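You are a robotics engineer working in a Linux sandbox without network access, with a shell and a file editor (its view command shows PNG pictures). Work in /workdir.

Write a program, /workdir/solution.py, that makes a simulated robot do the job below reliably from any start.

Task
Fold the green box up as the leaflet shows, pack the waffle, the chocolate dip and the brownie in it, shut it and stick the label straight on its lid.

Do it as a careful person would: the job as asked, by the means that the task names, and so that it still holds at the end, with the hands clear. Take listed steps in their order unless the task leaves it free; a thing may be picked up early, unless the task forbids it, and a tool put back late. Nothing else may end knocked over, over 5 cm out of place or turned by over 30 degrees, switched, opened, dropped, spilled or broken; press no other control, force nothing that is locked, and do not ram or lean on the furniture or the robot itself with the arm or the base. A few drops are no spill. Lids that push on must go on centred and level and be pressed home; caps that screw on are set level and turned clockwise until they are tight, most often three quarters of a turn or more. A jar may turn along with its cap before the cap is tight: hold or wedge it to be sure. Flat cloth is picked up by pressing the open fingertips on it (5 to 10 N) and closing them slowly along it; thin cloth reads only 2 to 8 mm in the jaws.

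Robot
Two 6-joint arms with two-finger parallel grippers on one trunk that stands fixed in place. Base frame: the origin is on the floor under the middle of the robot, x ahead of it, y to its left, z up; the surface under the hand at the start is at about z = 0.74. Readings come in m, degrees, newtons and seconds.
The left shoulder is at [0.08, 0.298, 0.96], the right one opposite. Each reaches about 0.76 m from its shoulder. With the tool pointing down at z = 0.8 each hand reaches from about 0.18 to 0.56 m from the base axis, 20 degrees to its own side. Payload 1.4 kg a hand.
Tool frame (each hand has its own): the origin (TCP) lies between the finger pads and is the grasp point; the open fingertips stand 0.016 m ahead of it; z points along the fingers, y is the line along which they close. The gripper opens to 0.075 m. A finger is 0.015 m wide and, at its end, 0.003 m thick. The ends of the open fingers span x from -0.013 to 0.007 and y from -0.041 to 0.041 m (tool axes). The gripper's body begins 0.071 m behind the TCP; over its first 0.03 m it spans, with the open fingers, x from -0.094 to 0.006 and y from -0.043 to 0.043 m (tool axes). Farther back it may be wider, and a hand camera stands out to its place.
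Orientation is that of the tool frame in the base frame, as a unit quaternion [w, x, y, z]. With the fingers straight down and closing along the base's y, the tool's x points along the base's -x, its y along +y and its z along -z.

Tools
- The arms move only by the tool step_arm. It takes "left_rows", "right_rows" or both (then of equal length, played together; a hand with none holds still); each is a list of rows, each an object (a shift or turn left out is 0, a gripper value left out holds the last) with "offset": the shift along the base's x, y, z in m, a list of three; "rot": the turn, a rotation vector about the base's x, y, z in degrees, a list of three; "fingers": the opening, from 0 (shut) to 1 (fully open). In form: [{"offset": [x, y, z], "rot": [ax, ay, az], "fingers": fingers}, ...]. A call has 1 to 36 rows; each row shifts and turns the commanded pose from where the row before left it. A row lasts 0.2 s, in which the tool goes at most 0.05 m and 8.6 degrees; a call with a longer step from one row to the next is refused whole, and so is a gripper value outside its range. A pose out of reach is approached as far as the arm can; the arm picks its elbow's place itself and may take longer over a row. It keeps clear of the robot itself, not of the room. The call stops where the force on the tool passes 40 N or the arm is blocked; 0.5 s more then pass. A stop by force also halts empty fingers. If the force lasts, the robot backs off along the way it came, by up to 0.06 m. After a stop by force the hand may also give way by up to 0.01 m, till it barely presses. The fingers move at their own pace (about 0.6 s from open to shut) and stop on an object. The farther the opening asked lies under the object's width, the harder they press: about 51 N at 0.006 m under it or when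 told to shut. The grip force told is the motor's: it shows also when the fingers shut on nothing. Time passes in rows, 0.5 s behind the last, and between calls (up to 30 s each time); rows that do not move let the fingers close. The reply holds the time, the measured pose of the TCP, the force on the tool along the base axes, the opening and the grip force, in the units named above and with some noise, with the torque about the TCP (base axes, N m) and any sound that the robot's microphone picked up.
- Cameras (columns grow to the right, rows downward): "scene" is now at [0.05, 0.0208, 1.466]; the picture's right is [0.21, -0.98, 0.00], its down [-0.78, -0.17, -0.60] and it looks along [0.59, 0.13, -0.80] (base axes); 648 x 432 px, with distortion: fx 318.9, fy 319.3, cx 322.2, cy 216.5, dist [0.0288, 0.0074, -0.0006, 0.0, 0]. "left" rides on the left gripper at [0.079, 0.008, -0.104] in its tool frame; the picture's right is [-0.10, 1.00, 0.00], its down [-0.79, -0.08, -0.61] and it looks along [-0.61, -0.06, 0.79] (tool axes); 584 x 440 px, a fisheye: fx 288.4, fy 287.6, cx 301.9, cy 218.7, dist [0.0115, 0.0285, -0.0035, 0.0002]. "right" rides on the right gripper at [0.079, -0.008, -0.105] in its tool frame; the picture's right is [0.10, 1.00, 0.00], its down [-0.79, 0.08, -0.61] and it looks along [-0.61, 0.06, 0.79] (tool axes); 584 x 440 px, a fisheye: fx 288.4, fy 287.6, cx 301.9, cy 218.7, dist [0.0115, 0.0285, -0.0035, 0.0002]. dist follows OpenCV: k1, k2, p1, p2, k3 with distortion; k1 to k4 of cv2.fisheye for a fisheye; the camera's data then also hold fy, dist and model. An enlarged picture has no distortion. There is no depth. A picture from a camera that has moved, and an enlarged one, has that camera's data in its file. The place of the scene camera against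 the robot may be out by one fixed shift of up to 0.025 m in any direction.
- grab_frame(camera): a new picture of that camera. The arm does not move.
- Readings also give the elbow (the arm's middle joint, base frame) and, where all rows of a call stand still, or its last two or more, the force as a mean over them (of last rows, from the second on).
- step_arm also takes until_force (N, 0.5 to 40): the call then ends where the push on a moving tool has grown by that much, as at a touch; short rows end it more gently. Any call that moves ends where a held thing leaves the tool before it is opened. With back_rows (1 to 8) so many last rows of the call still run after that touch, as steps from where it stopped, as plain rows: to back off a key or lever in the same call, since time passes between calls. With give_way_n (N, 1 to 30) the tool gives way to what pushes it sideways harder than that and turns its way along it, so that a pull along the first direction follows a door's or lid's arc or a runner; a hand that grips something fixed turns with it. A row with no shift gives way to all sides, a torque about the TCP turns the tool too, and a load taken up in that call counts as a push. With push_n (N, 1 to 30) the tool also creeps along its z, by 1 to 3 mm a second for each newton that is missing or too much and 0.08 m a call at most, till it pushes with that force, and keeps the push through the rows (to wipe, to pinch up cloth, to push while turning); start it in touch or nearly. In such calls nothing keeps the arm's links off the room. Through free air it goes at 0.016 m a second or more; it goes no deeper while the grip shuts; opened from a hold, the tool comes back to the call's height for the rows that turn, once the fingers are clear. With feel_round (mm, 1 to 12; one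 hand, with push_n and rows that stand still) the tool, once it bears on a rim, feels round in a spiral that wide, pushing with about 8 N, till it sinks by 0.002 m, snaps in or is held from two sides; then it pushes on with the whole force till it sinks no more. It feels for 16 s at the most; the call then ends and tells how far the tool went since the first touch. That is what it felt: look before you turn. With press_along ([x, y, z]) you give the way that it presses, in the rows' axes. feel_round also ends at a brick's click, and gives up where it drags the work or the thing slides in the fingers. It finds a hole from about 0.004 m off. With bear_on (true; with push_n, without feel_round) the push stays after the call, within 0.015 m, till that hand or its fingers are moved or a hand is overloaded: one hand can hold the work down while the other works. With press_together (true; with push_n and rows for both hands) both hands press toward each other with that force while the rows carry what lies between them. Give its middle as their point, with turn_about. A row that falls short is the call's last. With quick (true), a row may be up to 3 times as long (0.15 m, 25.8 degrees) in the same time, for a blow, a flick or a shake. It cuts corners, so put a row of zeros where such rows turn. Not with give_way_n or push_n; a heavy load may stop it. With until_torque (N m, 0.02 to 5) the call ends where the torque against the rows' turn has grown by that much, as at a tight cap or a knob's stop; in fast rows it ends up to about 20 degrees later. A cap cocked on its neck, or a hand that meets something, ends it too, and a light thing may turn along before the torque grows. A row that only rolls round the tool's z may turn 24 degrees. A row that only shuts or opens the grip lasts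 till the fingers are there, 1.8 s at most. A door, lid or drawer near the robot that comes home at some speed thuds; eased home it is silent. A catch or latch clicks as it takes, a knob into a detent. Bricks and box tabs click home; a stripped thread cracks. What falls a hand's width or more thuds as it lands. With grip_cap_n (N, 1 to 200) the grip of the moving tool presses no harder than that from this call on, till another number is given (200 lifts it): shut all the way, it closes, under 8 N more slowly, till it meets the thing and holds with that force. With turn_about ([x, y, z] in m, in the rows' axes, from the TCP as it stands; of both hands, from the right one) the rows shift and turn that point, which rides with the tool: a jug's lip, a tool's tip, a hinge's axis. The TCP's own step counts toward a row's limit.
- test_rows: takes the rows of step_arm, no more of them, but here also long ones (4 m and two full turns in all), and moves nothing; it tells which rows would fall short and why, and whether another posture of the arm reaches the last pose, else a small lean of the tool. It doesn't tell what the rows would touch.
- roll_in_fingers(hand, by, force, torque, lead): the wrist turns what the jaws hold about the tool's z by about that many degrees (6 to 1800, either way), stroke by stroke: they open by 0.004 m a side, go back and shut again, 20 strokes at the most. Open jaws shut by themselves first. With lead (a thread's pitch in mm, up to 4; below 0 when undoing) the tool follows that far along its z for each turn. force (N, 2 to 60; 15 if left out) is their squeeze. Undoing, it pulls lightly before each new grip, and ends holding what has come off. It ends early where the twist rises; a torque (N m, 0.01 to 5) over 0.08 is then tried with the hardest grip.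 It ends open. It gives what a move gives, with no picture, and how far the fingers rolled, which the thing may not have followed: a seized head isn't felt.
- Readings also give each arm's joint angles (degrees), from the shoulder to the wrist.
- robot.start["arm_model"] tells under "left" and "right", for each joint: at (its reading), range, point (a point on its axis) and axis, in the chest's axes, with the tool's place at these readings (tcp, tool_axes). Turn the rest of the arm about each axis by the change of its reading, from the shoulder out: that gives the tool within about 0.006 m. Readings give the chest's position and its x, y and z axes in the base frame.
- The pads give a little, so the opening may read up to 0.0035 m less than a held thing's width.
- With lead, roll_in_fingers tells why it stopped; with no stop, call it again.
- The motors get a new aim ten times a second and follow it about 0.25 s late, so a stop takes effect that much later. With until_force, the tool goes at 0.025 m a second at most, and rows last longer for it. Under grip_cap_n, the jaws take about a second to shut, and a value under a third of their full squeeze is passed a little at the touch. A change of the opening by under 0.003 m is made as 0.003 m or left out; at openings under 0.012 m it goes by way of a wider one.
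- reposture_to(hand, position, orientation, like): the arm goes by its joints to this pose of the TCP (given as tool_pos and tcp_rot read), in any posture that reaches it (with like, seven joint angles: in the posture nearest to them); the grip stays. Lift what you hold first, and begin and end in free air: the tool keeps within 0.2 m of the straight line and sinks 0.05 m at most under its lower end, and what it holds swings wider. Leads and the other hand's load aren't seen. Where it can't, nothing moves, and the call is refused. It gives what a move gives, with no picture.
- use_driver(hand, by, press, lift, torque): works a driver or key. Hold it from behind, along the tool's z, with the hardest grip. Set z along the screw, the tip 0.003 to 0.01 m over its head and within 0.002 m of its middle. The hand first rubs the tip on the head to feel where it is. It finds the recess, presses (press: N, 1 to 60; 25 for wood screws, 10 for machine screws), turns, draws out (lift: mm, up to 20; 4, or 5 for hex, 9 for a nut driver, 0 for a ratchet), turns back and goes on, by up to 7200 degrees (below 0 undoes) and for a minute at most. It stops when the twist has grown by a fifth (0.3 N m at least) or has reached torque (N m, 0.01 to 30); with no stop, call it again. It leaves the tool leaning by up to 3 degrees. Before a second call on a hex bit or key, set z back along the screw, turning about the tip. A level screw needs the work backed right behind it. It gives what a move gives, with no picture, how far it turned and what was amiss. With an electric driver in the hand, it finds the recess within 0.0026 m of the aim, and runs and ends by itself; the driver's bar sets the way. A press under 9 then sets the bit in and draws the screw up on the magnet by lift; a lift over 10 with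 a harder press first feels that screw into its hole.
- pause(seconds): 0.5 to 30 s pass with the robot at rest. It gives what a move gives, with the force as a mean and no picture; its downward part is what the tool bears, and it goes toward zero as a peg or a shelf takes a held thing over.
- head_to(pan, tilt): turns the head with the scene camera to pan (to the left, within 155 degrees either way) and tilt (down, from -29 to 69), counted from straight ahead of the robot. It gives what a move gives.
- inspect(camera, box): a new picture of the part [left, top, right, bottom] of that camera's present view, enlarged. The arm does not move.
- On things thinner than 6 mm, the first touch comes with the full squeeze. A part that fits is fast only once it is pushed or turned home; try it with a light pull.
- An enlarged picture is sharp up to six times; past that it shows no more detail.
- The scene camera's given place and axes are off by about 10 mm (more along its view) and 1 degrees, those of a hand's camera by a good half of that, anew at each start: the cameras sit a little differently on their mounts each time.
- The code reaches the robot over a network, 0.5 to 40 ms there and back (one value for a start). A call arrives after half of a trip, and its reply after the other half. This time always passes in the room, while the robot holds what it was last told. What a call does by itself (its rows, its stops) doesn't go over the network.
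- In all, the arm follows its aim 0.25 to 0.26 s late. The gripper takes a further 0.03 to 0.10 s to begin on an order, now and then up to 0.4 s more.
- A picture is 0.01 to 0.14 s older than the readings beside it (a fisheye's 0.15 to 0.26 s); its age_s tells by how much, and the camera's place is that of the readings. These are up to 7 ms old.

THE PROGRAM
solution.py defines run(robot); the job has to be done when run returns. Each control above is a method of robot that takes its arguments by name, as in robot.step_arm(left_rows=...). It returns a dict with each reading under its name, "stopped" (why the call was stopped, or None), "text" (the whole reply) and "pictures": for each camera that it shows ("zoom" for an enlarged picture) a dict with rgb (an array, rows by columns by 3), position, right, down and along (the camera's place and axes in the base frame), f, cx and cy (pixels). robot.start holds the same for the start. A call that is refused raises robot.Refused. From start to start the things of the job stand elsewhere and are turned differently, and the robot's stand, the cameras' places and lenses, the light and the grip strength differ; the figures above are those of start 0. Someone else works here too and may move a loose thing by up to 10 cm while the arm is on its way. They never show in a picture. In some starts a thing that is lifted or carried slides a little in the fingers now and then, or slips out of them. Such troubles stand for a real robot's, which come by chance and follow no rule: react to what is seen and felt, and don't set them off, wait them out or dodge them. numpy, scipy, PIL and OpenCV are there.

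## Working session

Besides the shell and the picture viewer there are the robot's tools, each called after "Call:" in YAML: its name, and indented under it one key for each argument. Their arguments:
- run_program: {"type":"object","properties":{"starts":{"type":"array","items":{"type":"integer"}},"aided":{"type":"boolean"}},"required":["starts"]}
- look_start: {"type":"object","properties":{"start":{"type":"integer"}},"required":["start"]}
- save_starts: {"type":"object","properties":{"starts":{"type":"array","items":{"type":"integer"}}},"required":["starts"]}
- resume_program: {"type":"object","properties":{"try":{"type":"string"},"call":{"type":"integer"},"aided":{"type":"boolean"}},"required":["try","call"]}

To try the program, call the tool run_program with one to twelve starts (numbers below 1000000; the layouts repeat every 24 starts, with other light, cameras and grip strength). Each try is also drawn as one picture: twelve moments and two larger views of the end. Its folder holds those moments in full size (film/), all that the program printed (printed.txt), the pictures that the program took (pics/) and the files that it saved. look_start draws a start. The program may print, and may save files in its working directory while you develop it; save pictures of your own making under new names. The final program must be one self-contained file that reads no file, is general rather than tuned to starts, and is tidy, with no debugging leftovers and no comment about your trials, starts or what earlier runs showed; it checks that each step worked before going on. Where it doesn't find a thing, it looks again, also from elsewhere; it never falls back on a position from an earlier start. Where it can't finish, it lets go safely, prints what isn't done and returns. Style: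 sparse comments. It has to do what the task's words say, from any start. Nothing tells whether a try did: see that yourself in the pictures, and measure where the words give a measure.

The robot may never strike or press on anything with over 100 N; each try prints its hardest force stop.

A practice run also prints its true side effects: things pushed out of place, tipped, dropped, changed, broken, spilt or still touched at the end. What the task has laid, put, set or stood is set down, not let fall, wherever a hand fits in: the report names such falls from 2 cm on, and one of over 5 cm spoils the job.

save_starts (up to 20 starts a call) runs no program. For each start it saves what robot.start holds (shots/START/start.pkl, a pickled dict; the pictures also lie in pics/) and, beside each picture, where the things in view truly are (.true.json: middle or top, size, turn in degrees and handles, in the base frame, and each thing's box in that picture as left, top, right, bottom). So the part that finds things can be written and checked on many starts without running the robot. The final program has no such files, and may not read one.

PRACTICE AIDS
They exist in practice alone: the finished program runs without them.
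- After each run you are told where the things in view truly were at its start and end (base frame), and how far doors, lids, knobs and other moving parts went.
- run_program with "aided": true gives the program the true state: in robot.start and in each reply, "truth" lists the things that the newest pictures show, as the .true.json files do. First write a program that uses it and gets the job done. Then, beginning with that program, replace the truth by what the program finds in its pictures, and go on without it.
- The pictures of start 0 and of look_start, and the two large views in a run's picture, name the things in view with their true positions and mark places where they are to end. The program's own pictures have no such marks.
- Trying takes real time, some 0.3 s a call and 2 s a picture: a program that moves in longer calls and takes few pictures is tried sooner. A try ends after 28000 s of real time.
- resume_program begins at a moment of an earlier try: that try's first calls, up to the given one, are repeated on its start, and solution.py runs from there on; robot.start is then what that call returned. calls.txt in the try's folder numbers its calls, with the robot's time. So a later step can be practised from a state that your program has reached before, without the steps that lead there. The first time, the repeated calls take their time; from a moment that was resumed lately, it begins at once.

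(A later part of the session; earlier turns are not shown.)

```bash
cd /workdir && cat tmp/lg.sh && for s in 0 2 6 9 13 19; do echo "=== $s"; awk '/== lock_sides/{f=1} f' runs/078_start$s/log.txt | grep -v TEXT | cut -c1-210 | head -24; done
```

```text
#!/bin/bash
# lg.sh RUN from-pattern [width]
sed -n "/$2/,\$p" /workdir/runs/$1*/log.txt | grep -v CKPT | sed 's/box \[[^]]*\] -\?[0-9]* tilt/t/' | cut -c1-${3:-230}
=== 0
[246] == lock_sides
[260] look back [419.  80.] -96 F=92 B=49 feL=91? beL=94 oL=31? tL=31? iL=6? feR=90 beR=92 oR=26 tR=31 iR=7 wR=1
[265] look back bearR [425.  80.] -95 F=92 B=22? feL=91 beL=94? oL=30 tL=31 iL=6 feR=90? beR=93? oR=40? tR=31? iR=7
[269] look [420.  80.] -96 F=92 B=20 feL=91 beL=94 oL=30 tL=31 iL=6 feR=90 beR=93 oR=25 tR=31? iR=7?
[282] look back [426.  82.] -99 F=92 B=90 lid=-1 feL=91? beL=94 oL=30? tL=31? iL=6? feR=90 beR=97 oR=25 tR=31 iR=7
[282] CKPT free call 282
[291] shut box [0.429, 0.076, 0.741] -98 tilt 0 | feL=90 beL=90 oL=90 tL=64 iL=116 feR=90 beR=99 oR=25 tR=31 iR=7 l tip [-97.5  21.1  21.6] err [-8.9  3.1  1.3] F [-5. -2.  5.] w14
[294] down 0 box [0.43, 0.076, 0.741] -98 tilt 0 | feL=90 beL=90 oL=90 tL=64 iL=116 feR=90 beR=98 oR=25 tR=31 iR=7 l tip [-97.8  22.1  20.7] err [ 2.2  4.1 -1.3] F [ 1.  3. 12.] w9
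[296] leaned 0 box [0.43, 0.076, 0.741] -98 tilt 0 | feL=90 beL=90 oL=90 tL=72 iL=108 feR=90 beR=98 oR=25 tR=31 iR=7 l tip [-99.1  20.1  15. ] err [ 0.9 -9.9 -2. ] F [ 1. -2. 11.] w10
[297] palm 2 box [0.43, 0.076, 0.741] -98 tilt 0 | feL=90 beL=90 oL=90 tL=81 iL=100 feR=90 beR=98 oR=25 tR=31 iR=7 l tip [-99.7  22.9  14.4] err [ 0.3 -7.1  4.4] F [-0. -9. 29.] w10
[298] palm 2 box [0.43, 0.076, 0.741] -98 tilt 0 | feL=90 beL=90 oL=90 tL=84 iL=97 feR=90 beR=98 oR=25 tR=31 iR=7 l tip [-99.8  21.3  10.8] err [ 0.2 -8.7  0.8] F [ 1. -5. 31.] w9
[305] look outerR [425.  79.] -98 F=91 B=91 lid=-1 feL=90 beL=90 oL=90 tL=84 iL=97 wL=-1 feR=86? beR=98 oR=24? tR=30? iR=7?
[305] CKPT left call 305
[314] shut box [0.434, 0.082, 0.742] -97 tilt 0 | feL=90 beL=90 oL=90 tL=84 iL=96 feR=90 beR=90 oR=90 tR=69 iR=111 r tip [92.2 23.6 20.9] err [3.6 5.6 0.6] F [ 6. -3.  7.] w16
[317] down 2 box [0.433, 0.082, 0.741] -98 tilt 0 | feL=90 beL=90 oL=90 tL=84 iL=96 feR=90 beR=90 oR=90 tR=80 iR=100 r tip [91.3 18.  17.6] err [-8.7  0.  -4.4] F [-3.  1. 14.] w9
[319] leaned 2 box [0.433, 0.082, 0.742] -98 tilt 0 | feL=90 beL=90 oL=90 tL=84 iL=96 feR=90 beR=90 oR=90 tR=80 iR=100 r tip [94.5 20.8 14.9] err [-5.5 -9.2 -2.1] F [-4.  1.  2.] w10
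[320] palm 2 box [0.433, 0.082, 0.742] -98 tilt 0 | feL=90 beL=90 oL=90 tL=84 iL=96 feR=90 beR=90 oR=90 tR=90 iR=91 r tip [92.8 22.5 15.5] err [-7.2 -7.5  5.5] F [-0. -2. 22.] w10
[321] palm 2 box [0.433, 0.082, 0.741] -98 tilt 0 | feL=90 beL=90 oL=90 tL=84 iL=96 feR=90 beR=90 oR=90 tR=90 iR=91 r tip [93.4 20.8 11.1] err [-6.6 -9.2  1.1] F [ 2. -3. 28.] w10
[322] palm 2 box [0.433, 0.082, 0.741] -98 tilt 0 | feL=90 beL=90 oL=90 tL=84 iL=96 feR=90 beR=90 oR=90 tR=90 iR=91 r tip [94.4 18.9  9.6] err [ -5.6 -11.1  -0.4] F [ 1. -2. 33.] w10
[332] look [429.  85.] -98 F=91? B=91? lid=-1? feL=90 beL=90 oL=90 tL=83 iL=96 wL=-1 feR=90? beR=90? oR=90? tR=88? iR=91? wR=-2?
[332] CKPT lock_sides call 332
[332] == turn_for_packing
[339] look [428.  83.] -98 F=91 B=90 lid=-1 feL=90 beL=90 oL=90 tL=83 iL=98 wL=-1 feR=90? beR=90? oR=95? tR=88? iR=91 wR=-2?
[347] look [476.  33.] -64 F=91? B=90? lid=-1? feL=90? beL=90? oL=90 tL=82 iL=98? wL=-1 feR=90? beR=90? oR=90? tR=88? iR=91? wR=-2?
=== 2
[284] == lock_sides
[302] look back [407.  39.] -97 F=92 B=51 feL=92? beL=95 oL=30? tL=28? iL=6? feR=91 beR=95 oR=23 tR=26 iR=5 wR=1
[307] look back bearR [411.  38.] -97 F=92? B=23? feL=92 beL=95? oL=29 tL=28 iL=5 feR=91? beR=95? oR=38? tR=26 iR=5 wR=1?
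[311] look [409.  37.] -97 F=92 B=22 feL=92 beL=95 oL=29 tL=28 iL=5 feR=91 beR=95 oR=23 tR=26? iR=5? wR=1?
[318] STOPPED stopped in row 4 (right hand): the arm was blocked (forearm on the other arm); the commanded pose is now the measured one
[318] trying stopped in row 4 (right hand): the arm was blocked (forearm on the other arm); the commanded pose is now the measured one
[331] TROUBLE the arms can't follow a path ['  File "solution.py", line 603, in send', '    ~~~~~~~~~^^^^^^^^^^^^^^^^^^^^^^^^^^^^^^^^^^^^^^^^^^^^^^^^^^^^^^^^^^^^^^^^^^^^^^^^^^^^^^^^^^^^^^^^^^^', '  File "soluti
[332] end box [0.407, 0.037, 0.744] -98 tilt 3 | F=92 B=20 feL=87 beL=95 oL=29 tL=28 feR=91 beR=95 oR=23 tR=26 
[332] CKPT end call 332
=== 6
[234] == lock_sides
[250] look back [414. 107.] -95 F=92 B=92 lid=-1 feL=92? beL=94 oL=34? tL=29? iL=4? feR=88 beR=98 oR=29 tR=23 iR=6 wR=1
[250] CKPT free call 250
[256] STOPPED stopped in row 8 (left hand): the held thing left the tool; the commanded pose is now the measured one
[256] trying stopped in row 8 (left hand): the held thing left the tool; the commanded pose is now the measured one
[261] look outerL [411. 107.] -93 F=91 B=91 lid=-1 feL=92? beL=94 oL=62? tL=39? iL=32? wL=-2? feR=88 beR=100 oR=29 tR=23 iR=6 wR=1
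[269] shut box [0.419, 0.122, 0.742] -96 tilt 0 | F=87 feL=78 beL=90 oL=26 tL=35 feR=83 beR=94 oR=29 tR=23 iR=6 l tip [-88.9   8.2  12.7] err [-0.3 -9.8 -7.6] F [-1. -1.  0.] w0
[272] down 0 box [0.419, 0.122, 0.741] -96 tilt 0 | F=80 feL=59 beL=90 oL=21 tL=35 feR=81 beR=94 oR=29 tR=23 iR=6 l tip [-98.8  -6.9   3.1] err [  1.2 -24.9 -18.9] F [ 2.  3. 10.] w0
[274] leaned 0 box [0.421, 0.122, 0.741] -97 tilt 0 | feL=70 beL=90 oL=25 tL=35 iL=29 feR=80 beR=93 oR=29 tR=23 iR=6 l tip [-99.9  19.3  10.5] err [  0.1 -10.7  -6.5] F [-1.  0.  1.] w0
[275] palm 0 box [0.421, 0.122, 0.741] -97 tilt 0 | feL=64 beL=90 oL=25 tL=35 iL=29 feR=80 beR=93 oR=29 tR=23 iR=6 l tip [-101.3   18.6    3.6] err [ -1.3 -11.4  -6.4] F [-0. -4. 17.] w0
[276] palm 0 box [0.421, 0.122, 0.741] -97 tilt 0 | feL=64 beL=90 oL=25 tL=35 iL=29 feR=80 beR=93 oR=29 tR=23 iR=6 l tip [-102.3   18.6    3.3] err [ -2.3 -11.4  -6.7] F [ 1. -6. 24.] w0
[277] palm 0 box [0.421, 0.122, 0.741] -97 tilt 0 | feL=63 beL=90 oL=25 tL=35 iL=29 feR=80 beR=93 oR=29 tR=23 iR=6 l tip [-103.6   15.6   -0.6] err [ -3.6 -14.4 -10.6] F [ 2. -4. 25.] w0
[278] palm 0 box [0.421, 0.122, 0.741] -97 tilt 0 | feL=63 beL=90 oL=25 tL=35 iL=29 feR=80 beR=93 oR=29 tR=23 iR=6 l tip [-103.6   15.8   -0.9] err [ -3.6 -14.2 -10.9] F [-0. -6. 31.] w0
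[285] look outerL [419. 121.] -99 F=74 B=90 lid=-8 feL=72? beL=84 oL=19? tL=35? iL=29? wL=-2? feR=78 beR=91 oR=29 tR=23 iR=6 wR=1
[294] shut box [0.434, 0.108, 0.741] -99 tilt 0 | feL=91 beL=88 tL=99 iL=67 feR=79 beR=94 oR=29 tR=23 iR=6 l tip [-88.6  21.   24.5] err [-0.   3.   4.2] F [-1. -2.  3.] w5
[297] down 0 box [0.434, 0.11, 0.742] -99 tilt 1 | feL=87 beL=87 oL=12 tL=60 iL=37 feR=79 beR=94 oR=29 tR=23 iR=6 l tip [-93.5  19.9  23.9] err [6.5 1.9 1.9] F [ 2. -0. 15.] w3
[299] leaned 0 box [0.425, 0.117, 0.742] -97 tilt 0 | feL=88 beL=88 oL=12 tL=60 iL=37 feR=78 beR=94 oR=26 tR=23 iR=6 l tip [-96.2   4.8   4.2] err [  3.8 -25.2 -12.8] F [ 1. -5. 13.] w3
[300] palm 0 box [0.425, 0.116, 0.742] -97 tilt 0 | feL=88 beL=88 oL=12 tL=60 iL=37 feR=77 beR=94 tR=22 wR=1 l tip [-97.4  16.7   6.8] err [  2.6 -13.3  -3.2] F [ 0. -8. 28.] w3
[301] palm 0 box [0.425, 0.116, 0.741] -97 tilt 0 | feL=88 beL=88 oL=12 tL=60 iL=37 feR=77 beR=94 tR=22 wR=1 l tip [-97.9  15.8   4. ] err [  2.1 -14.2  -6. ] F [-0. -5. 30.] w3
[308] look outerL [419. 113.] -98 F=90 B=91 lid=-11 feL=87? beL=88 oL=12? tL=59? iL=36? wL=55? feR=77 beR=94 oR=9 tR=22 iR=6 wR=1
[316] shut box [0.437, 0.127, 0.742] -105 tilt 0 | F=88 feL=67 beL=94 oL=12 tL=60 iL=44 feR=73 beR=86 oR=10 tR=22 l tip [-93.1  10.4  14.4] err [-4.5 -7.6 -6. ] F [-1.  2. -0.] w33
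[319] down 0 box [0.435, 0.129, 0.741] -104 tilt 0 | F=82 feL=30 beL=94 oL=7 tL=60 iL=44 feR=72 beR=86 oR=10 tR=22 l tip [-97.4   3.   12. ] err [  2.6 -15.  -10. ] F [ 1. -3. 12.] w35
[321] leaned 0 box [0.435, 0.129, 0.742] -104 tilt 0 | feL=34 beL=94 oL=4 tL=59 iL=44 feR=72 beR=86 oR=10 tR=22 iR=6 l tip [-98.9  23.3  14.7] err [ 1.1 -6.7 -2.3] F [-0.  2.  2.] w34
[322] palm 0 box [0.436, 0.129, 0.741] -104 tilt 0 | feL=20 beL=94 oL=7 tL=59 iL=44 feR=72 beR=85 oR=10 tR=22 iR=6 l tip [-104.9   20.9    4.4] err [-4.9 -9.1 -5.6] F [-1. -0. 12.] w34
=== 9
[241] == lock_sides
[256] look back [419.  42.] -89 F=92 B=92 lid=-1 feL=92? beL=96 oL=34? tL=23? iL=4? feR=88 beR=99 oR=33 tR=23 iR=5 wR=1
[256] CKPT free call 256
[262] STOPPED stopped in row 8 (left hand): the held thing left the tool; the commanded pose is now the measured one
[262] trying stopped in row 8 (left hand): the held thing left the tool; the commanded pose is now the measured one
[267] look outerL [414.  39.] -87 F=91 B=91 lid=-1 feL=92? beL=96 oL=62? tL=37? iL=32? wL=-2? feR=88 beR=102 oR=33 tR=23 iR=5 wR=1
[277] STOPPED stopped in row 1 (left hand): the held thing left the tool; the commanded pose is now the measured one
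[277] trying stopped in row 1 (left hand): the held thing left the tool; the commanded pose is now the measured one
[282] look outerL [416.  30.] -86 F=91 B=90 feL=90? beL=90? oL=93? tL=63? iL=60 wL=14? feR=88 beR=104 oR=32 tR=23 iR=5 wR=1
[284] trying a finger has landed on the side wall
[289] look outerL [403.  39.] -80 F=91 B=89 lid=-1 feL=90? beL=89 oL=57? tL=44? iL=62? wL=14? feR=88 beR=108 oR=32 tR=23 iR=5 wR=1
[298] shut box [0.418, 0.015, 0.742] -86 tilt 0 | feL=90 beL=90 oL=90 tL=69 iL=111 feR=88 beR=106 oR=32 tR=23 iR=5 l tip [-80.9   9.5  16.2] err [ 7.7 -8.5 -4.2] F [-3. -4.  5.] w10
[301] down 0 box [0.411, 0.03, 0.742] -84 tilt 0 | feL=90 beL=90 oL=90 tL=65 iL=114 feR=88 beR=104 oR=32 tR=23 iR=5 l tip [-94.4   4.2  16.8] err [  5.6 -13.8  -5.2] F [ 6.  2. 14.] w9
[303] leaned 0 box [0.415, 0.03, 0.743] -85 tilt 1 | feL=90 beL=90 oL=90 tL=65 iL=115 feR=88 beR=103 oR=32 tR=23 iR=5 l tip [-97.2  10.9  16. ] err [  2.8 -19.1  -1. ] F [-0. -6. 14.] w9
[304] palm 0 box [0.414, 0.029, 0.742] -86 tilt 0 | feL=90 beL=90 oL=90 tL=66 iL=114 feR=88 beR=102 oR=32 tR=23 iR=5 l tip [-95.7  13.1  14.1] err [  4.3 -16.9   4.1] F [-0. -9. 30.] w9
[311] look outerL [411.  32.] -85 F=88 B=88 feL=89? beL=89 oL=87? tL=44? iL=68? wL=11? feR=88 beR=104 oR=32 tR=23 iR=5 wR=1
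[311] TROUBLE the left side is not locked ['                     ~~~~~~~~~~~~~~~^^', '    self.lock_side(L)', '  File "solution.py", line 1766, in lock_side']
[312] end box [0.413, 0.026, 0.743] -85 tilt 1 | F=88 B=88 beL=89 feR=88 beR=104 oR=32 tR=23 iR=5 wR=1 
[312] CKPT end call 312
=== 13
[365] == lock_sides
[383] look back [431.  60.] -93 F=92 B=73 feL=92? beL=95 oL=34? tL=30? iL=3? feR=91 beR=96 oR=34 tR=23 iR=5 wR=1
[388] look back bearR [423.  66.] -98 F=90? B=29? lid=-1? feL=92 beL=95? oL=34 tL=29 iL=3 feR=91? beR=96? oR=48? tR=23? iR=5 wR=1?
[392] look [417.  66.] -97 F=89 B=29 lid=-1? feL=92 beL=95 oL=34 tL=29 iL=3 feR=91 beR=96 oR=34 tR=23? iR=5? wR=1?
[405] look back [423.  68.] -101 F=89 B=92 lid=-2 feL=92? beL=95 oL=34? tL=29? iL=3? feR=86 beR=97 oR=34 tR=23 iR=5 wR=1
[405] CKPT free call 405
[414] shut box [0.427, 0.063, 0.742] -102 tilt 0 | feL=90 beL=90 oL=90 tL=63 iL=117 feR=86 beR=96 oR=34 tR=23 iR=5 l tip [-98.9  19.5  24.2] err [-10.3   1.5   3.9] F [-6. -2.  6.] w15
[417] down 0 box [0.427, 0.063, 0.741] -102 tilt 0 | feL=90 beL=90 oL=90 tL=61 iL=118 feR=86 beR=96 oR=34 tR=23 iR=5 l tip [-99.6  18.1  22.2] err [0.4 0.1 0.2] F [ 1.  2. 16.] w9
[419] leaned 0 box [0.429, 0.063, 0.742] -103 tilt 0 | feL=90 beL=90 oL=90 tL=61 iL=118 feR=85 beR=95 oR=34 tR=23 iR=5 l tip [-99.6  22.2  21.2] err [ 0.4 -7.8  4.2] F [-2. -6. 12.] w9
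[420] palm 0 box [0.431, 0.063, 0.741] -104 tilt 0 | feL=90 beL=90 oL=90 tL=61 iL=118 feR=84 beR=94 oR=34 tR=23 iR=5 l tip [-99.3  27.9  21.4] err [ 0.7 -2.1 11.4] F [ -2. -12.  26.] w9
[421] palm 0 box [0.431, 0.063, 0.741] -104 tilt 0 | feL=90 beL=90 oL=90 tL=62 iL=118 feR=84 beR=94 oR=34 tR=23 iR=5 l tip [-100.7   26.6   16.5] err [-0.7 -3.4  6.5] F [-1. -8. 29.] w9
[422] palm 0 box [0.431, 0.063, 0.741] -104 tilt 0 | feL=90 beL=90 oL=90 tL=62 iL=118 feR=84 beR=94 oR=34 tR=23 iR=5 l tip [-100.9   25.    15.4] err [-0.9 -5.   5.4] F [-1. -8. 34.] w9
[429] look outerL [427.  64.] -104 F=89 B=92 lid=-1 feL=90? beL=90 oL=52? tL=36? iL=71? wL=-3? feR=84 beR=94 oR=33 tR=23 iR=5 wR=1
[436] shut box [0.431, 0.062, 0.741] -104 tilt 0 | feL=87 beL=97 oL=32 tL=36 iL=71 feR=84 beR=95 oR=30 tR=23 iR=5 l tip [-86.5   9.   15.7] err [ 2.1 -9.  -4.7] F [ 0. -1. -0.] w0
[439] down 0 box [0.431, 0.062, 0.741] -104 tilt 0 | feL=83 beL=97 oL=27 tL=36 iL=71 feR=84 beR=95 oR=30 tR=23 iR=5 l tip [-86.2  10.9  18.2] err [13.8 -7.1 -3.8] F [ 3.  3. 14.] w0
[441] leaned 0 box [0.432, 0.062, 0.741] -104 tilt 0 | B=92 feL=82 beL=97 oL=21 tL=36 iL=76 feR=84 beR=95 oR=28 tR=23 l tip [-84.   21.4  17.2] err [16.  -8.6  0.2] F [ 2. -4.  6.] w0
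[442] palm 0 box [0.432, 0.062, 0.741] -104 tilt 0 | B=92 feL=76 beL=97 oL=13 iL=86 feR=84 beR=95 oR=28 tR=23 iR=5 l tip [-79.6  23.6   4.6] err [20.4 -6.4 -5.4] F [ 4. -1. 10.] w0
[443] palm 0 box [0.432, 0.062, 0.741] -104 tilt 0 | B=92 feL=76 beL=97 oL=13 iL=87 feR=84 beR=95 oR=28 tR=23 iR=5 l tip [-79.8  21.9   3.6] err [20.2 -8.1 -6.4] F [ 4. -0. 16.] w0
[444] palm 0 box [0.432, 0.062, 0.741] -104 tilt 0 | B=92 feL=76 beL=97 oL=13 iL=87 feR=84 beR=95 oR=28 tR=23 iR=5 l tip [-79.8  21.3   2. ] err [20.2 -8.7 -8. ] F [ 4. -3. 23.] w0
[445] palm 0 box [0.432, 0.062, 0.741] -104 tilt 0 | B=92 feL=76 beL=97 oL=13 iL=87 feR=84 beR=94 oR=28 tR=23 iR=5 l tip [-79.8  20.7  -0.4] err [ 20.2  -9.3 -10.4] F [ 3. -2. 25.] w0
[452] look outerL [430.  65.] -105 F=79 B=92 lid=-1 feL=72? beL=94 oL=20? tL=36? iL=70? wL=-2? feR=80 beR=94 oR=28 tR=23 iR=5 wR=1
[459] shut box [0.432, 0.063, 0.741] -105 tilt 0 | feL=79 beL=95 oL=16 tL=36 iL=73 feR=80 beR=94 oR=27 tR=23 iR=5 l tip [-87.3   6.4  12.5] err [  1.3 -11.6  -7.9] F [-0. -1. -1.] w0
[462] down 0 box [0.432, 0.064, 0.741] -105 tilt 0 | feL=61 beL=95 oL=13 tL=36 iL=73 feR=80 beR=94 oR=27 tR=23 iR=5 l tip [-86.3  -6.    3.4] err [ 13.7 -24.  -18.6] F [ 2.  0. 12.] w0
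[464] leaned 0 box [0.435, 0.064, 0.742] -106 tilt 0 | feL=61 beL=94 oL=14 tL=36 iL=73 feR=80 beR=93 oR=27 tR=23 iR=5 l tip [-89.2   9.4   5.7] err [ 10.8 -20.6 -11.3] F [ 2. -1.  2.] w0
=== 19
[288] == lock_sides
[306] look back [429.  43.] -92 F=76 feL=87 beL=96 oL=33? tL=29? iL=4? feR=141 beR=97 oR=18 tR=28 iR=6 wR=1
[311] look back bearR [417.  44.] -95 F=75? feL=87 beL=96? oL=33 tL=29 iL=4 feR=119? beR=97? oR=27? tR=28 iR=6 wR=1?
[315] look [419.  43.] -95 F=76 feL=87 beL=96 oL=33 tL=29 iL=4 feR=92 beR=97 oR=26 tR=28? iR=6? wR=1?
[333] look back [399.  36.] -100 F=92 feL=88 beL=95? oL=32? tL=29? iL=4? feR=100 beR=78 oR=27 tR=28 iR=6 wR=1
[338] look back bearR [397.  35.] -101 F=90? feL=88 beL=95? oL=32 tL=28 iL=4 feR=94? beR=78? oR=28? tR=27 iR=6 wR=1?
[342] look [399.  34.] -101 F=90 feL=88 beL=95 oL=32 tL=28 iL=4 feR=92 beR=78 oR=27 tR=27? iR=6? wR=1?
[353] STOPPED stopped in row 4 (right hand): the arm was blocked (forearm on the other arm); the commanded pose is now the measured one
[353] trying stopped in row 4 (right hand): the arm was blocked (forearm on the other arm); the commanded pose is now the measured one
[356] STOPPED stopped in row 2 (right hand): the arm was blocked; the commanded pose is now the measured one
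[363] look back [398.  36.] -103 F=87 B=18 feL=88 beL=95 oL=32? tL=28? iL=4? feR=92 beR=97 oR=27 tR=27 iR=6 wR=1
[368] look back bearR [399.  35.] -102 F=87? B=18? feL=88 beL=95? oL=32 tL=28 iL=4 feR=92? beR=97? oR=39? tR=27 iR=6 wR=1?
[368] TROUBLE the back wall is not up ['Traceback (most recent call last):', "    note('==',name); getattr(j,name)(); ckpt(j,name)", '  File "solution.py", line 1782, in lock_sides']
[369] end box [0.4, 0.038, 0.76] -102 tilt 17 | feL=88 oL=32 tL=28 iL=4 tR=27 iR=6 
[369] CKPT end call 369
```

```bash
cd /workdir && diff src_bak_074/60_fold.py src/60_fold.py; cat tmp/mv.py; cat tmp/show.py
```

```text
197c197
<             square, turned = (panel_poses(self.B, {"back": wall, name: w})[name] for w in (90, np.interp(wall, [25, 80], [90, 110])))
---
>             square, turned = (panel_poses(self.B, {"back": wall, name: w})[name] for w in (90, np.interp(wall, [25, 75], [90, 113])))
199c199
<             return turned @ inv(square) @ arm.eased(T, self.B[:3, 0]) @ pose(mm(-1, 0, 8))
---
>             return turned @ inv(square) @ arm.eased(T, self.B[:3, 0]) @ pose(mm(-1, 0, 6))
203c203
<         self.grip(arm, 0.0, grip_cap_n=24)
---
>         self.grip(arm, 0.0, grip_cap_n=30)
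208,209c208,209
<         back = hinge(apply(self.B, mm(s * 100, 61.6, 0)), (0, 0, s), np.radians(8))
<         self.play({arm: [arm.T] * 2 + line(arm.T, back @ arm.T, turn=3)}, loads={arm: [0, 0, -18], holder: np.zeros(3)})
---
>         back = hinge(apply(self.B, mm(s * 100, 61.6, 0)), (0, 0, s), np.radians(10))
>         self.play({arm: [arm.T] * 2 + line(arm.T, back @ arm.T, turn=3)}, loads={arm: [0, 0, -16], holder: np.zeros(3)})
221,222c221,223
<         """One fingertip pushes the side up and over; the other then backs the outer wall while the jaws close."""
<         s, self.clicks = arm.side, 0
---
>         """One fingertip pushes the side up and over; the other keeps the outer wall upright while the flap goes in."""
>         s, c, holder = arm.side, "LR"[arm.side > 0], self.other(arm)
>         hold, self.clicks = holder.load * [0, 0, 1], 0
225,226c226
<             return self.at((s * a, -5, z), (-s * tan(lean), tan(np.interp(lean, [-10, 20], [31, 25])), -1),
<                            finger=(-s, 0, 0), width=width / 1000)
---
>             return self.at((s * a, 18, z), (-s * tan(lean), tan(36), -1), finger=(-s, 0, 0), width=width / 1000)
231,233c231,245
<         a, z = self.side_edge(s)
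<         first = self.angles["outer" + "LR"[s > 0]] + 8
<         now = (a + 103.3 + 15, z - 20, 15, 14) if first < 70 else about((108, 0), 112, 75, 27, 54)
---
>         def backing(wall):
>             return about(np.add((103.3, 0), polar(wall, 52)), 70, 135, 45, 70)
> 
>         first = self.angles["outer" + c]
>         if self.angles["top" + c] + self.angles["inner" + c] < 80:
>             a, z = self.side_edge(s)
>             now = (a + 103.3 + 15, z - 20, 15, 14) if first < 62 else about((108, 0), 112, 75, 27, 54)
>             stages = [([about((108, 0), 112, w, np.interp(w, [45, 80], [15, 30]), np.interp(w, [45, 90], [14, 62]))
>                         for w in np.linspace(min(first + 8, 80), 90, 6)], 1.5, 0),
>                       ([about((104, 68), 43, w, lean, 62) for w, lean in ((105, 34), (120, 40), (135, 45))], 3, 2)]
>         else:
>             now = backing(first - 18)
>             stages = [([backing(w) for w in np.linspace(first - 10, 84, 5)], 5, 0)]
>         stages += [([(66, 91, 45, 54)], 8, 2), ([(62, 81, 38, 54), (60.5, 70, 30, 51)], 7, 4),
>                    ([(58, 55, 20, 50), (56, 40, 10, 50), (56, 26, 0, 50), (64, 16, -10, 50)], 3, 3)]
235,240c247
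<         for points, inward, down in (
<                 ([about((108, 0), 112, w, np.interp(w, [45, 80], [15, 30]), np.interp(w, [45, 90], [14, 62]))
<                   for w in np.linspace(min(first, 80), 90, 6)], 1.5, 0),
<                 ([about((104, 68), 43, w, 30, 62) for w in (105, 120, 135)], 3, 3),
<                 ([about((103, 70), 42, w, 30, width) for w, width in ((150, 62), (165, 58), (180, 50))], 0, 4),
<                 ([(60, 55, 20, 50), (59, 40, 10, 50), (64, 25, 0, 50), (69, 14, -10, 50)], 0, 2)):
---
>         for points, inward, down in stages:
243c250
<                       {arm: self.force(-s * inward, 0, -down)}, grip_cap_n=200)
---
>                       {arm: self.force(-s * inward, 0, -down), holder: hold + self.force(0.5 * s * inward, 0, 0)}, grip_cap_n=200)
245a253
>         self.bear({arm: [0, 0, -2], holder: hold}, 2)
255c263
<         """Slides the jaws along the double wall till the palm can press its ridge and the tabs go home."""
---
>         """Leans the jaws along the double wall till the palm presses its ridge and the tabs go home."""
257c265
<             return self.at((arm.side * 100, 27, z), (0, tan(44), -1))
---
>             return self.at((arm.side * 100, 30, z), (0, tan(45), -1))
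exec(open('/workdir/tmp/off.py').read())
run,a,b=sys.argv[1],int(sys.argv[2]),int(sys.argv[3]); d=glob.glob('runs/%s*'%run)[0]
j=load(d+'/ck_end.pkl'); M=pickle.load(open(d+'/moves.pkl','rb'))
vs=sorted(glob.glob(d+'/v*.pkl')); v=[f for f in vs if int(os.path.basename(f)[1:4])<=a]; B=pickle.load(open(v[-1],'rb'))['B'] if v else j.B
for m in M:
    if len(m)>8 and a<=m[8]<=b:
        arm=j.left if m[0]=='left' else j.right; arm.way=m[7]; arm.strain=m[10]
        q=arm.chain.ik(m[2],m[3])[0]; T=inv(B)@arm.true_pose(q); G=inv(B)@m[9]
        tips=[apply(T,TIP+[0,s*m[11]/2,0])*1000 for s in (-1,1)]
        print(m[8],m[0][0],'tips',*np.round(tips,1)[:1+(m[11]>0.01)],'lag',np.round((apply(G,TIP)-apply(T,TIP))*1000,1),'F',np.round(B[:3,:3].T@m[4]),'q',np.round(np.degrees(q)).astype(int),m[12])
import sys,glob,pickle,cv2,numpy as np
# show.py out cols RUN:call ...
ims=[]
for a in sys.argv[3:]:
    r,c=a.split(':')
    for f in sorted(glob.glob('/workdir/runs/%s*/v%03d_*.pkl'%(r,int(c))))[:1]:
        d=pickle.load(open(f,'rb')); im=cv2.imdecode(d['rgb'],1)[:,:,::-1]; im=(255*(im/255.)**0.75).astype(np.uint8)
        s=min(760/im.shape[1],560/im.shape[0]); im=cv2.resize(im,None,fx=s,fy=s,interpolation=cv2.INTER_AREA); c_=np.zeros((560,760,3),np.uint8); c_[:im.shape[0],:im.shape[1]]=im[:560,:760]
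        cv2.putText(c_,a+' '+d['tag'],(5,20),0,0.6,(0,255,255),2); ims.append(c_)
n=int(sys.argv[2]); ims+=[ims[0]*0]*(-len(ims)%n)
cv2.imwrite('/workdir/tmp/'+sys.argv[1],np.vstack([np.hstack(ims[i:i+n]) for i in range(0,len(ims),n)]))
```

```bash
cd /workdir && sed -n '/== turn_for_packing/,$p' runs/078_start0/log.txt | cut -c1-220 | head -70
```

```text
[332] == turn_for_packing
[339] look [428.  83.] -98 F=91 B=90 lid=-1 feL=90 beL=90 oL=90 tL=83 iL=98 wL=-1 feR=90? beR=90? oR=95? tR=88? iR=91 wR=-2?
[347] look [476.  33.] -64 F=91? B=90? lid=-1? feL=90? beL=90? oL=90 tL=82 iL=98? wL=-1 feR=90? beR=90? oR=90? tR=88? iR=91? wR=-2?
[347] CKPT turn_for_packing call 347
[347] == pack_food
[348] survey w[465, 427, 749],129,t0 c[320, 573, 748],-28,t0 b[336, 398, 748],170,t0 l[402, -283, 815],-84,t0
[359] gripped waffle w[463, 426, 749],129,t0 c[320, 573, 748],-28,t0 b[336, 398, 748],170,t0 l[402, -283, 815],-84,t0 l tip [-367.   152.8    2.3] err [ 0.2 -1.7 -0.5] F [-1. -0.  4.] w48
[360] route left via 2 spare -24 least -12
[375] set down w[502, 44, 787],-80,t41 c[320, 573, 748],-28,t0 b[336, 398, 748],170,t0 l[402, -283, 815],-84,t0 l tip [-5.9 28.1 27. ] err [ 3.2  3.8 14.1] F [-3. -0. 17.] w48
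[378] pushed w[506, 49, 783],-80,t37 c[320, 573, 748],-28,t0 b[336, 398, 748],170,t0 l[402, -283, 815],-84,t0 l tip [-10.   32.5  24. ] err [-1.  10.3  7.1] F [0. 2. 6.] w50
[382] survey w[493, 53, 783],-83,t36 c[320, 573, 748],-28,t0 b[336, 398, 748],170,t0 l[402, -283, 815],-84,t0
[389] touch w[493, 52, 781],-83,t36 c[320, 573, 748],-28,t0 b[336, 398, 748],170,t0 l[402, -283, 815],-84,t0 l tip [-190.5  -24.6   22.8] err [1.5 0.7 4.4] F [ 0. -0.  6.] w0
[391] pulled w[493, 53, 782],-83,t36 c[320, 573, 748],-28,t0 b[336, 398, 748],170,t0 l[402, -283, 815],-84,t0 l tip [-459.5   33.9   13.8] err [-10.1  -0.9  -4.6] F [ 0. -4.  1.] w0
[394] survey w[493, 53, 782],-83,t36 c[320, 573, 748],-28,t0 b[336, 398, 748],170,t0 l[402, -283, 815],-84,t0
[401] touch w[493, 52, 782],-83,t36 c[320, 573, 748],-28,t0 b[336, 398, 748],170,t0 l[402, -283, 815],-84,t0 l tip [-191.4  -25.2   22.8] err [0.6 0.1 4.4] F [-1. -1.  6.] w0
[403] pulled w[493, 53, 782],-83,t36 c[320, 573, 748],-28,t0 b[336, 398, 748],170,t0 l[402, -283, 815],-84,t0 l tip [-460.    35.7   13.9] err [-10.5   0.9  -4.6] F [ 1. -4.  2.] w0
[406] survey w[493, 53, 782],-83,t36 c[320, 573, 748],-28,t0 b[336, 398, 748],170,t0 l[402, -283, 815],-84,t0
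[413] touch w[493, 53, 781],-83,t36 c[320, 573, 748],-28,t0 b[336, 398, 748],170,t0 l[402, -283, 815],-84,t0 l tip [-192.3  -24.7   22.6] err [-0.3  0.6  4.1] F [-1. -1.  5.] w0
[415] pulled w[493, 54, 782],-83,t35 c[320, 573, 748],-28,t0 b[336, 398, 748],170,t0 l[402, -283, 815],-84,t0 l tip [-459.8   33.9   13.5] err [-10.3  -0.9  -4.9] F [-1. -5.  1.] w0
[418] survey w[493, 54, 782],-83,t35 c[320, 573, 748],-28,t0 b[336, 398, 748],170,t0 l[402, -283, 815],-84,t0
[424] touch w[493, 54, 781],-83,t35 c[320, 573, 748],-28,t0 b[336, 398, 748],170,t0 l[402, -283, 815],-84,t0 l tip [-193.   -24.8   22. ] err [-0.   0.3  3.5] F [-1. -1.  7.] w0
[426] pulled w[524, 307, 748],-83,t0 c[320, 573, 748],-28,t0 b[336, 398, 748],170,t0 l[402, -283, 815],-84,t0 l tip [-456.    37.5   17.9] err [-6.5  2.7 -0.6] F [ 1. -4.  3.] w0
[429] survey w[523, 307, 749],-83,t0 c[320, 573, 748],-28,t0 b[336, 398, 748],170,t0 l[402, -283, 815],-84,t0
[439] gripped waffle w[527, 308, 749],-83,t0 c[320, 573, 748],-28,t0 b[336, 398, 748],170,t0 l[402, -283, 815],-84,t0 l tip [-406.3   44.6    3.9] err [0.8 3.8 1. ] F [-2. -4.  2.] w48
[440] route left via 1 spare 4 least 18
[451] set down w[552, -86, 759],98,t20 c[320, 573, 748],-28,t0 b[336, 398, 748],170,t0 l[402, -283, 815],-84,t0 l tip [-8.1 25.  12.8] err [ 1.   0.8 -0.1] F [-3. -3.  1.] w48
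[453] TEXT ['left hand out of reach, approached as far as the arm can: row 1 (row 1: the arm is stretched; short by 0.013 m and 1.0 degrees)']
[455] pushed w[562, -86, 752],97,t0 c[320, 573, 748],-28,t0 b[336, 398, 748],170,t0 l[402, -283, 815],-84,t0 l tip [-2.7 30.  32.1] err [ 6.4  7.7 15.2] F [-1. -2.  2.] w49
[457] route left via 2 spare 3 least 13
[457] TROUBLE a place is out of the left arm's reach ['    ~~~~~~~~~^^^^^^^^^^^^^^^^^^^^^^^^^^^^^^^^^^^^^^^^^^^^^^^^^^^^^^^^^^^^^^^^^^^^^^^^^^^^^^^^^^^^^^^^^^^^^^^^^^^^^^^^^^^^^', '    steps = [arm.step_to(T, load, ease)
[458] end box [0.532, -0.1, 0.741] -84 tilt 0 | F=90 B=90 feL=90 beL=90 oL=90 tL=81 iL=99 
[458] CKPT end call 458
```

```bash
cd /workdir && python3 tmp/mv.py 078_start0 246 260 | cut -c1-200 | grep " r "; echo; python3 tmp/mv.py 078_start2 284 302 | cut -c1-200| grep " r "; echo; python3 tmp/mv.py 078_start19 288 306 | cut -c1-200| grep " r "; echo;  python3 tmp/mv.py 078_start9 241 256 | cut -c1-200| grep " r "; grep toff runs/078_start*/log.txt
```

```text
247 r tips [115.  107.1  39.3] [ 85.  107.   39.3] lag [ 0.8  0.5 -0.3] F [-0. -1.  0.] q [ 32  62  53  41 102  25] 
248 r tips [101.7 106.9  38.1] lag [0.2 0.6 1. ] F [ 1. -4.  3.] q [ 32  62  53  40 102  25] beR=90
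249 r tips [98.5 99.1 45.3] lag [ 3.5 -4.6  3. ] F [ 1.  8. -7.] q [ 33  61  53  44 101  26] B=8
250 r tips [101.   80.9  49.9] lag [-0.5 -1.3  4.3] F [-2. 13. -4.] q [ 34  58  57  45 104  29] beR=91 B=15
251 r tips [98.4 65.7 54.1] lag [-2.5 -1.3  2.1] F [-2. 13.  1.] q [ 38  54  65  41 114  35] beR=97 B=23
252 r tips [95.2 51.6 56.7] lag [-3.9 -1.8 -2.8] F [-1. 13.  2.] q [ 42  51  72  38 123  42] beR=101 B=31
253 r tips [91.3 39.9 57.4] lag [-4.4 -3.  -9.6] F [ 1.  8. 11.] q [ 45  51  75  38 130  50] beR=104 B=39
254 r tips [93.3 28.1 56. ] lag [ -6.5  -2.2 -16.1] F [-0.  8. 14.] q [ 45  46  84  30 129  52] beR=101 B=46
255 r tips [94.  25.8 55.6] lag [ -7.2  -5.6 -21.7] F [-3.  9. 17.] q [ 45  44  89  25 128  52] beR=100 B=47
256 r tips [102.4  24.8  58.1] lag [-2.7  0.6 -2.6] F [-1. -0. 16.] q [ 43  38  99  12 123  41] beR=92 B=49

285 r tips [113.9 103.7  41.9] [ 83.9 103.5  41.8] lag [ 1.9  3.  -3.4] F [-1. -0.  1.] q [29 61 52 52 98 27] 
286 r tips [115.1 102.9  33.5] [ 85.1 102.8  33.2] lag [0.7 3.7 5.2] F [ 2. -5. -0.] q [28 62 52 52 99 27] 
287 r tips [116.2 107.6  35.5] [ 86.2 107.6  35.4] lag [-0.4 -1.   3.1] F [-1.  2. -1.] q [28 62 51 52 98 27] 
288 r tips [117.9 104.3  32.9] [ 87.9 104.3  32.7] lag [-2.1  2.3  5.7] F [-3.  7. -1.] q [28 62 52 52 98 27] 
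289 r tips [117.8 104.3  33.9] [ 87.8 104.3  33.7] lag [-2.   2.3  4.7] F [-2.  2. -2.] q [28 62 52 52 98 27] 
290 r tips [103.1 104.7  35.6] lag [-1.1  1.9  2.9] F [ 1. -3.  0.] q [28 62 52 52 98 28] beR=90
291 r tips [102.1  92.8  42.4] lag [-0.1  1.1  5.6] F [-3. 11. -7.] q [29 55 63 46 99 29] B=9
292 r tips [103.8  78.6  47.3] lag [-3.3  1.   7. ] F [-2. 13. -5.] q [ 31  48  76  38 105  32] beR=92 B=16
293 r tips [102.3  63.8  50.5] lag [-6.4  0.5  5.7] F [-1. 13. -1.] q [ 36  46  81  36 115  38] beR=98 B=23
294 r tips [99.8 49.9 52.7] lag [-8.5 -0.1  1.2] F [-0. 13.  2.] q [ 40  44  86  34 125  46] beR=102 B=31
295 r tips [95.9 41.2 53. ] lag [-9.  -4.4 -5.2] F [ 0. 10.  9.] q [ 43  44  87  34 131  54] beR=105 B=39
296 r tips [98.  25.9 51.5] lag [-11.3   0.1 -11.6] F [-2.  9. 12.] q [ 43  40  96  28 130  56] beR=102 B=47
297 r tips [99.4 23.4 50.9] lag [-12.7  -3.2 -17. ] F [-0.  8. 16.] q [ 43  38 100  23 130  56] beR=101 B=49
298 r tips [106.6  21.1  53.4] lag [-1.   2.9 -2.5] F [-1.  0. 16.] q [ 42  33 109  11 126  45] beR=94 B=51

289 r tips [104.4  97.8  44.2] [74.2 97.5 44.8] lag [11.5  8.9 -6. ] F [-3. -2.  6.] q [29 61 51 53 96 30] beR=120
290 r tips [102.5  97.4  43.9] [72.1 97.2 44.6] lag [13.5  9.3 -5.7] F [-2. -5.  7.] q [29 61 51 52 96 30] 
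291 r tips [99.3 98.5 39.8] [68.9 97.9 41. ] lag [16.7  8.4 -1.9] F [-2. -9.  7.] q [28 62 50 52 94 29] beR=126
292 r tips [98.8 98.9 39.2] [68.5 98.1 40.6] lag [17.2  8.1 -1.4] F [ -2. -11.   6.] q [28 62 50 52 94 29] beR=127
293 r tips [ 96.  103.5  36.3] [ 65.6 102.5  38.2] lag [20.   3.6  1.3] F [-4. -6.  6.] q [28 62 51 49 93 29] beR=131
294 r tips [127.1 117.6  16.7] lag [-26.3 -10.9  21.8] F [ 1. -0.  1.] q [ 25  64  52  49 100  27] beR=97
295 r tips [125.1  49.   37. ] lag [-24.3  45.   11.1] F [-3.  4.  0.] q [29 55 63 55 97 29] 
296 r tips [120.2  33.3  30.9] lag [-20.9  46.3  23.3] F [-3.  5. -2.] q [ 32  50  76  46 101  31] 
297 r tips [113.2  24.1  28.3] lag [-18.5  40.5  27.8] F [-3.  3. -1.] q [ 36  48  81  41 111  39] 
298 r tips [108.  15.  26.] lag [-17.8  35.1  27.7] F [-4.  3. -1.] q [ 40  47  84  40 120  49] feR=94
299 r tips [101.5  13.3  26.9] lag [-15.8  24.   20.7] F [1. 2. 2.] q [ 43  47  86  40 126  61] feR=103
300 r tips [93.6 11.9 25.8] lag [-8.2 14.5 14. ] F [-4.  4.  4.] q [ 43  43  94  30 124  64] feR=110
301 r tips [104.2 -11.4   4.8] lag [-19.   32.2  29.1] F [-3.  3.  1.] q [ 43  42 100  26 121  64] oR=31 feR=146 F=84
302 r tips [106.  -14.5   1.9] lag [10.8  4.9  2.8] F [-4. -1. 17.] q [ 41  39 108  14 116  53] oR=18 feR=142 F=76

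242 r tips [115.3 104.9  40.8] [ 85.3 105.   40.7] lag [ 0.5  1.8 -2.1] F [ 1.  0. -0.] q [28 62 51 51 98 23] 
243 r tips [114. 107.  38.] [ 84. 107.  38.] lag [ 1.8 -0.2  0.6] F [-1. -1.  2.] q [28 62 52 50 98 23] 
244 r tips [101.3 106.3  33.7] lag [0.7 0.5 4.9] F [-1.  1.  3.] q [28 62 52 49 98 23] beR=90
245 r tips [99.5 94.2 43.6] lag [ 2.5 -0.3  4.5] F [-2. 12. -5.] q [28 58 57 50 97 24] beR=89 B=13
246 r tips [100.4  75.4  50.4] lag [0.1 4.2 3.8] F [-3. 11. -3.] q [ 31  50  72  41 103  27] beR=91 B=26
247 r tips [95.6 60.9 53.4] lag [0.3 3.5 2.9] F [-1. 11. -1.] q [ 35  46  79  36 113  33] beR=98 B=38
248 r tips [90.7 45.1 52.5] lag [0.6 4.7 1.4] F [-1.  9.  3.] q [ 40  44  85  33 121  41] beR=104 B=53
249 r tips [85.7 34.1 48.6] lag [ 1.1  2.8 -0.9] F [1. 6. 4.] q [ 42  44  87  33 126  50] beR=108 B=63
250 r tips [84.6 15.9 38.5] lag [ 1.9 10.1  1.3] F [-3.  6.  8.] q [ 42  41  95  27 123  54] B=80
251 r tips [85.3 12.6 35.5] lag [ 1.   7.8 -1.6] F [-4.  5.  9.] q [ 42  39 100  21 123  54] B=85
252 r tips [94.4  5.1 30.3] lag [-0.4  5.7  5.2] F [-2.  0. 12.] q [ 41  35 109  10 118  42] beR=99 feR=88 oR=33 B=92
runs/078_start0/log.txt:[42] toff [-4.8  0.3  0. ]
runs/078_start13/log.txt:[42] toff [-2.5  2.5  0. ]
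runs/078_start19/log.txt:[42] toff [-1.4 -1.9  0. ]
runs/078_start2/log.txt:[42] toff [ 2.  -0.7  0. ]
runs/078_start6/log.txt:[42] toff [-7.5  1.5  0. ]
runs/078_start9/log.txt:[42] toff [-1.5  0.7  0. ]
```

```bash
cd /workdir && python3 tmp/show.py out.jpg 2 078_start0:260 078_start19:306 078_start9:256 078_start9:267
```

```text
(no output)
```

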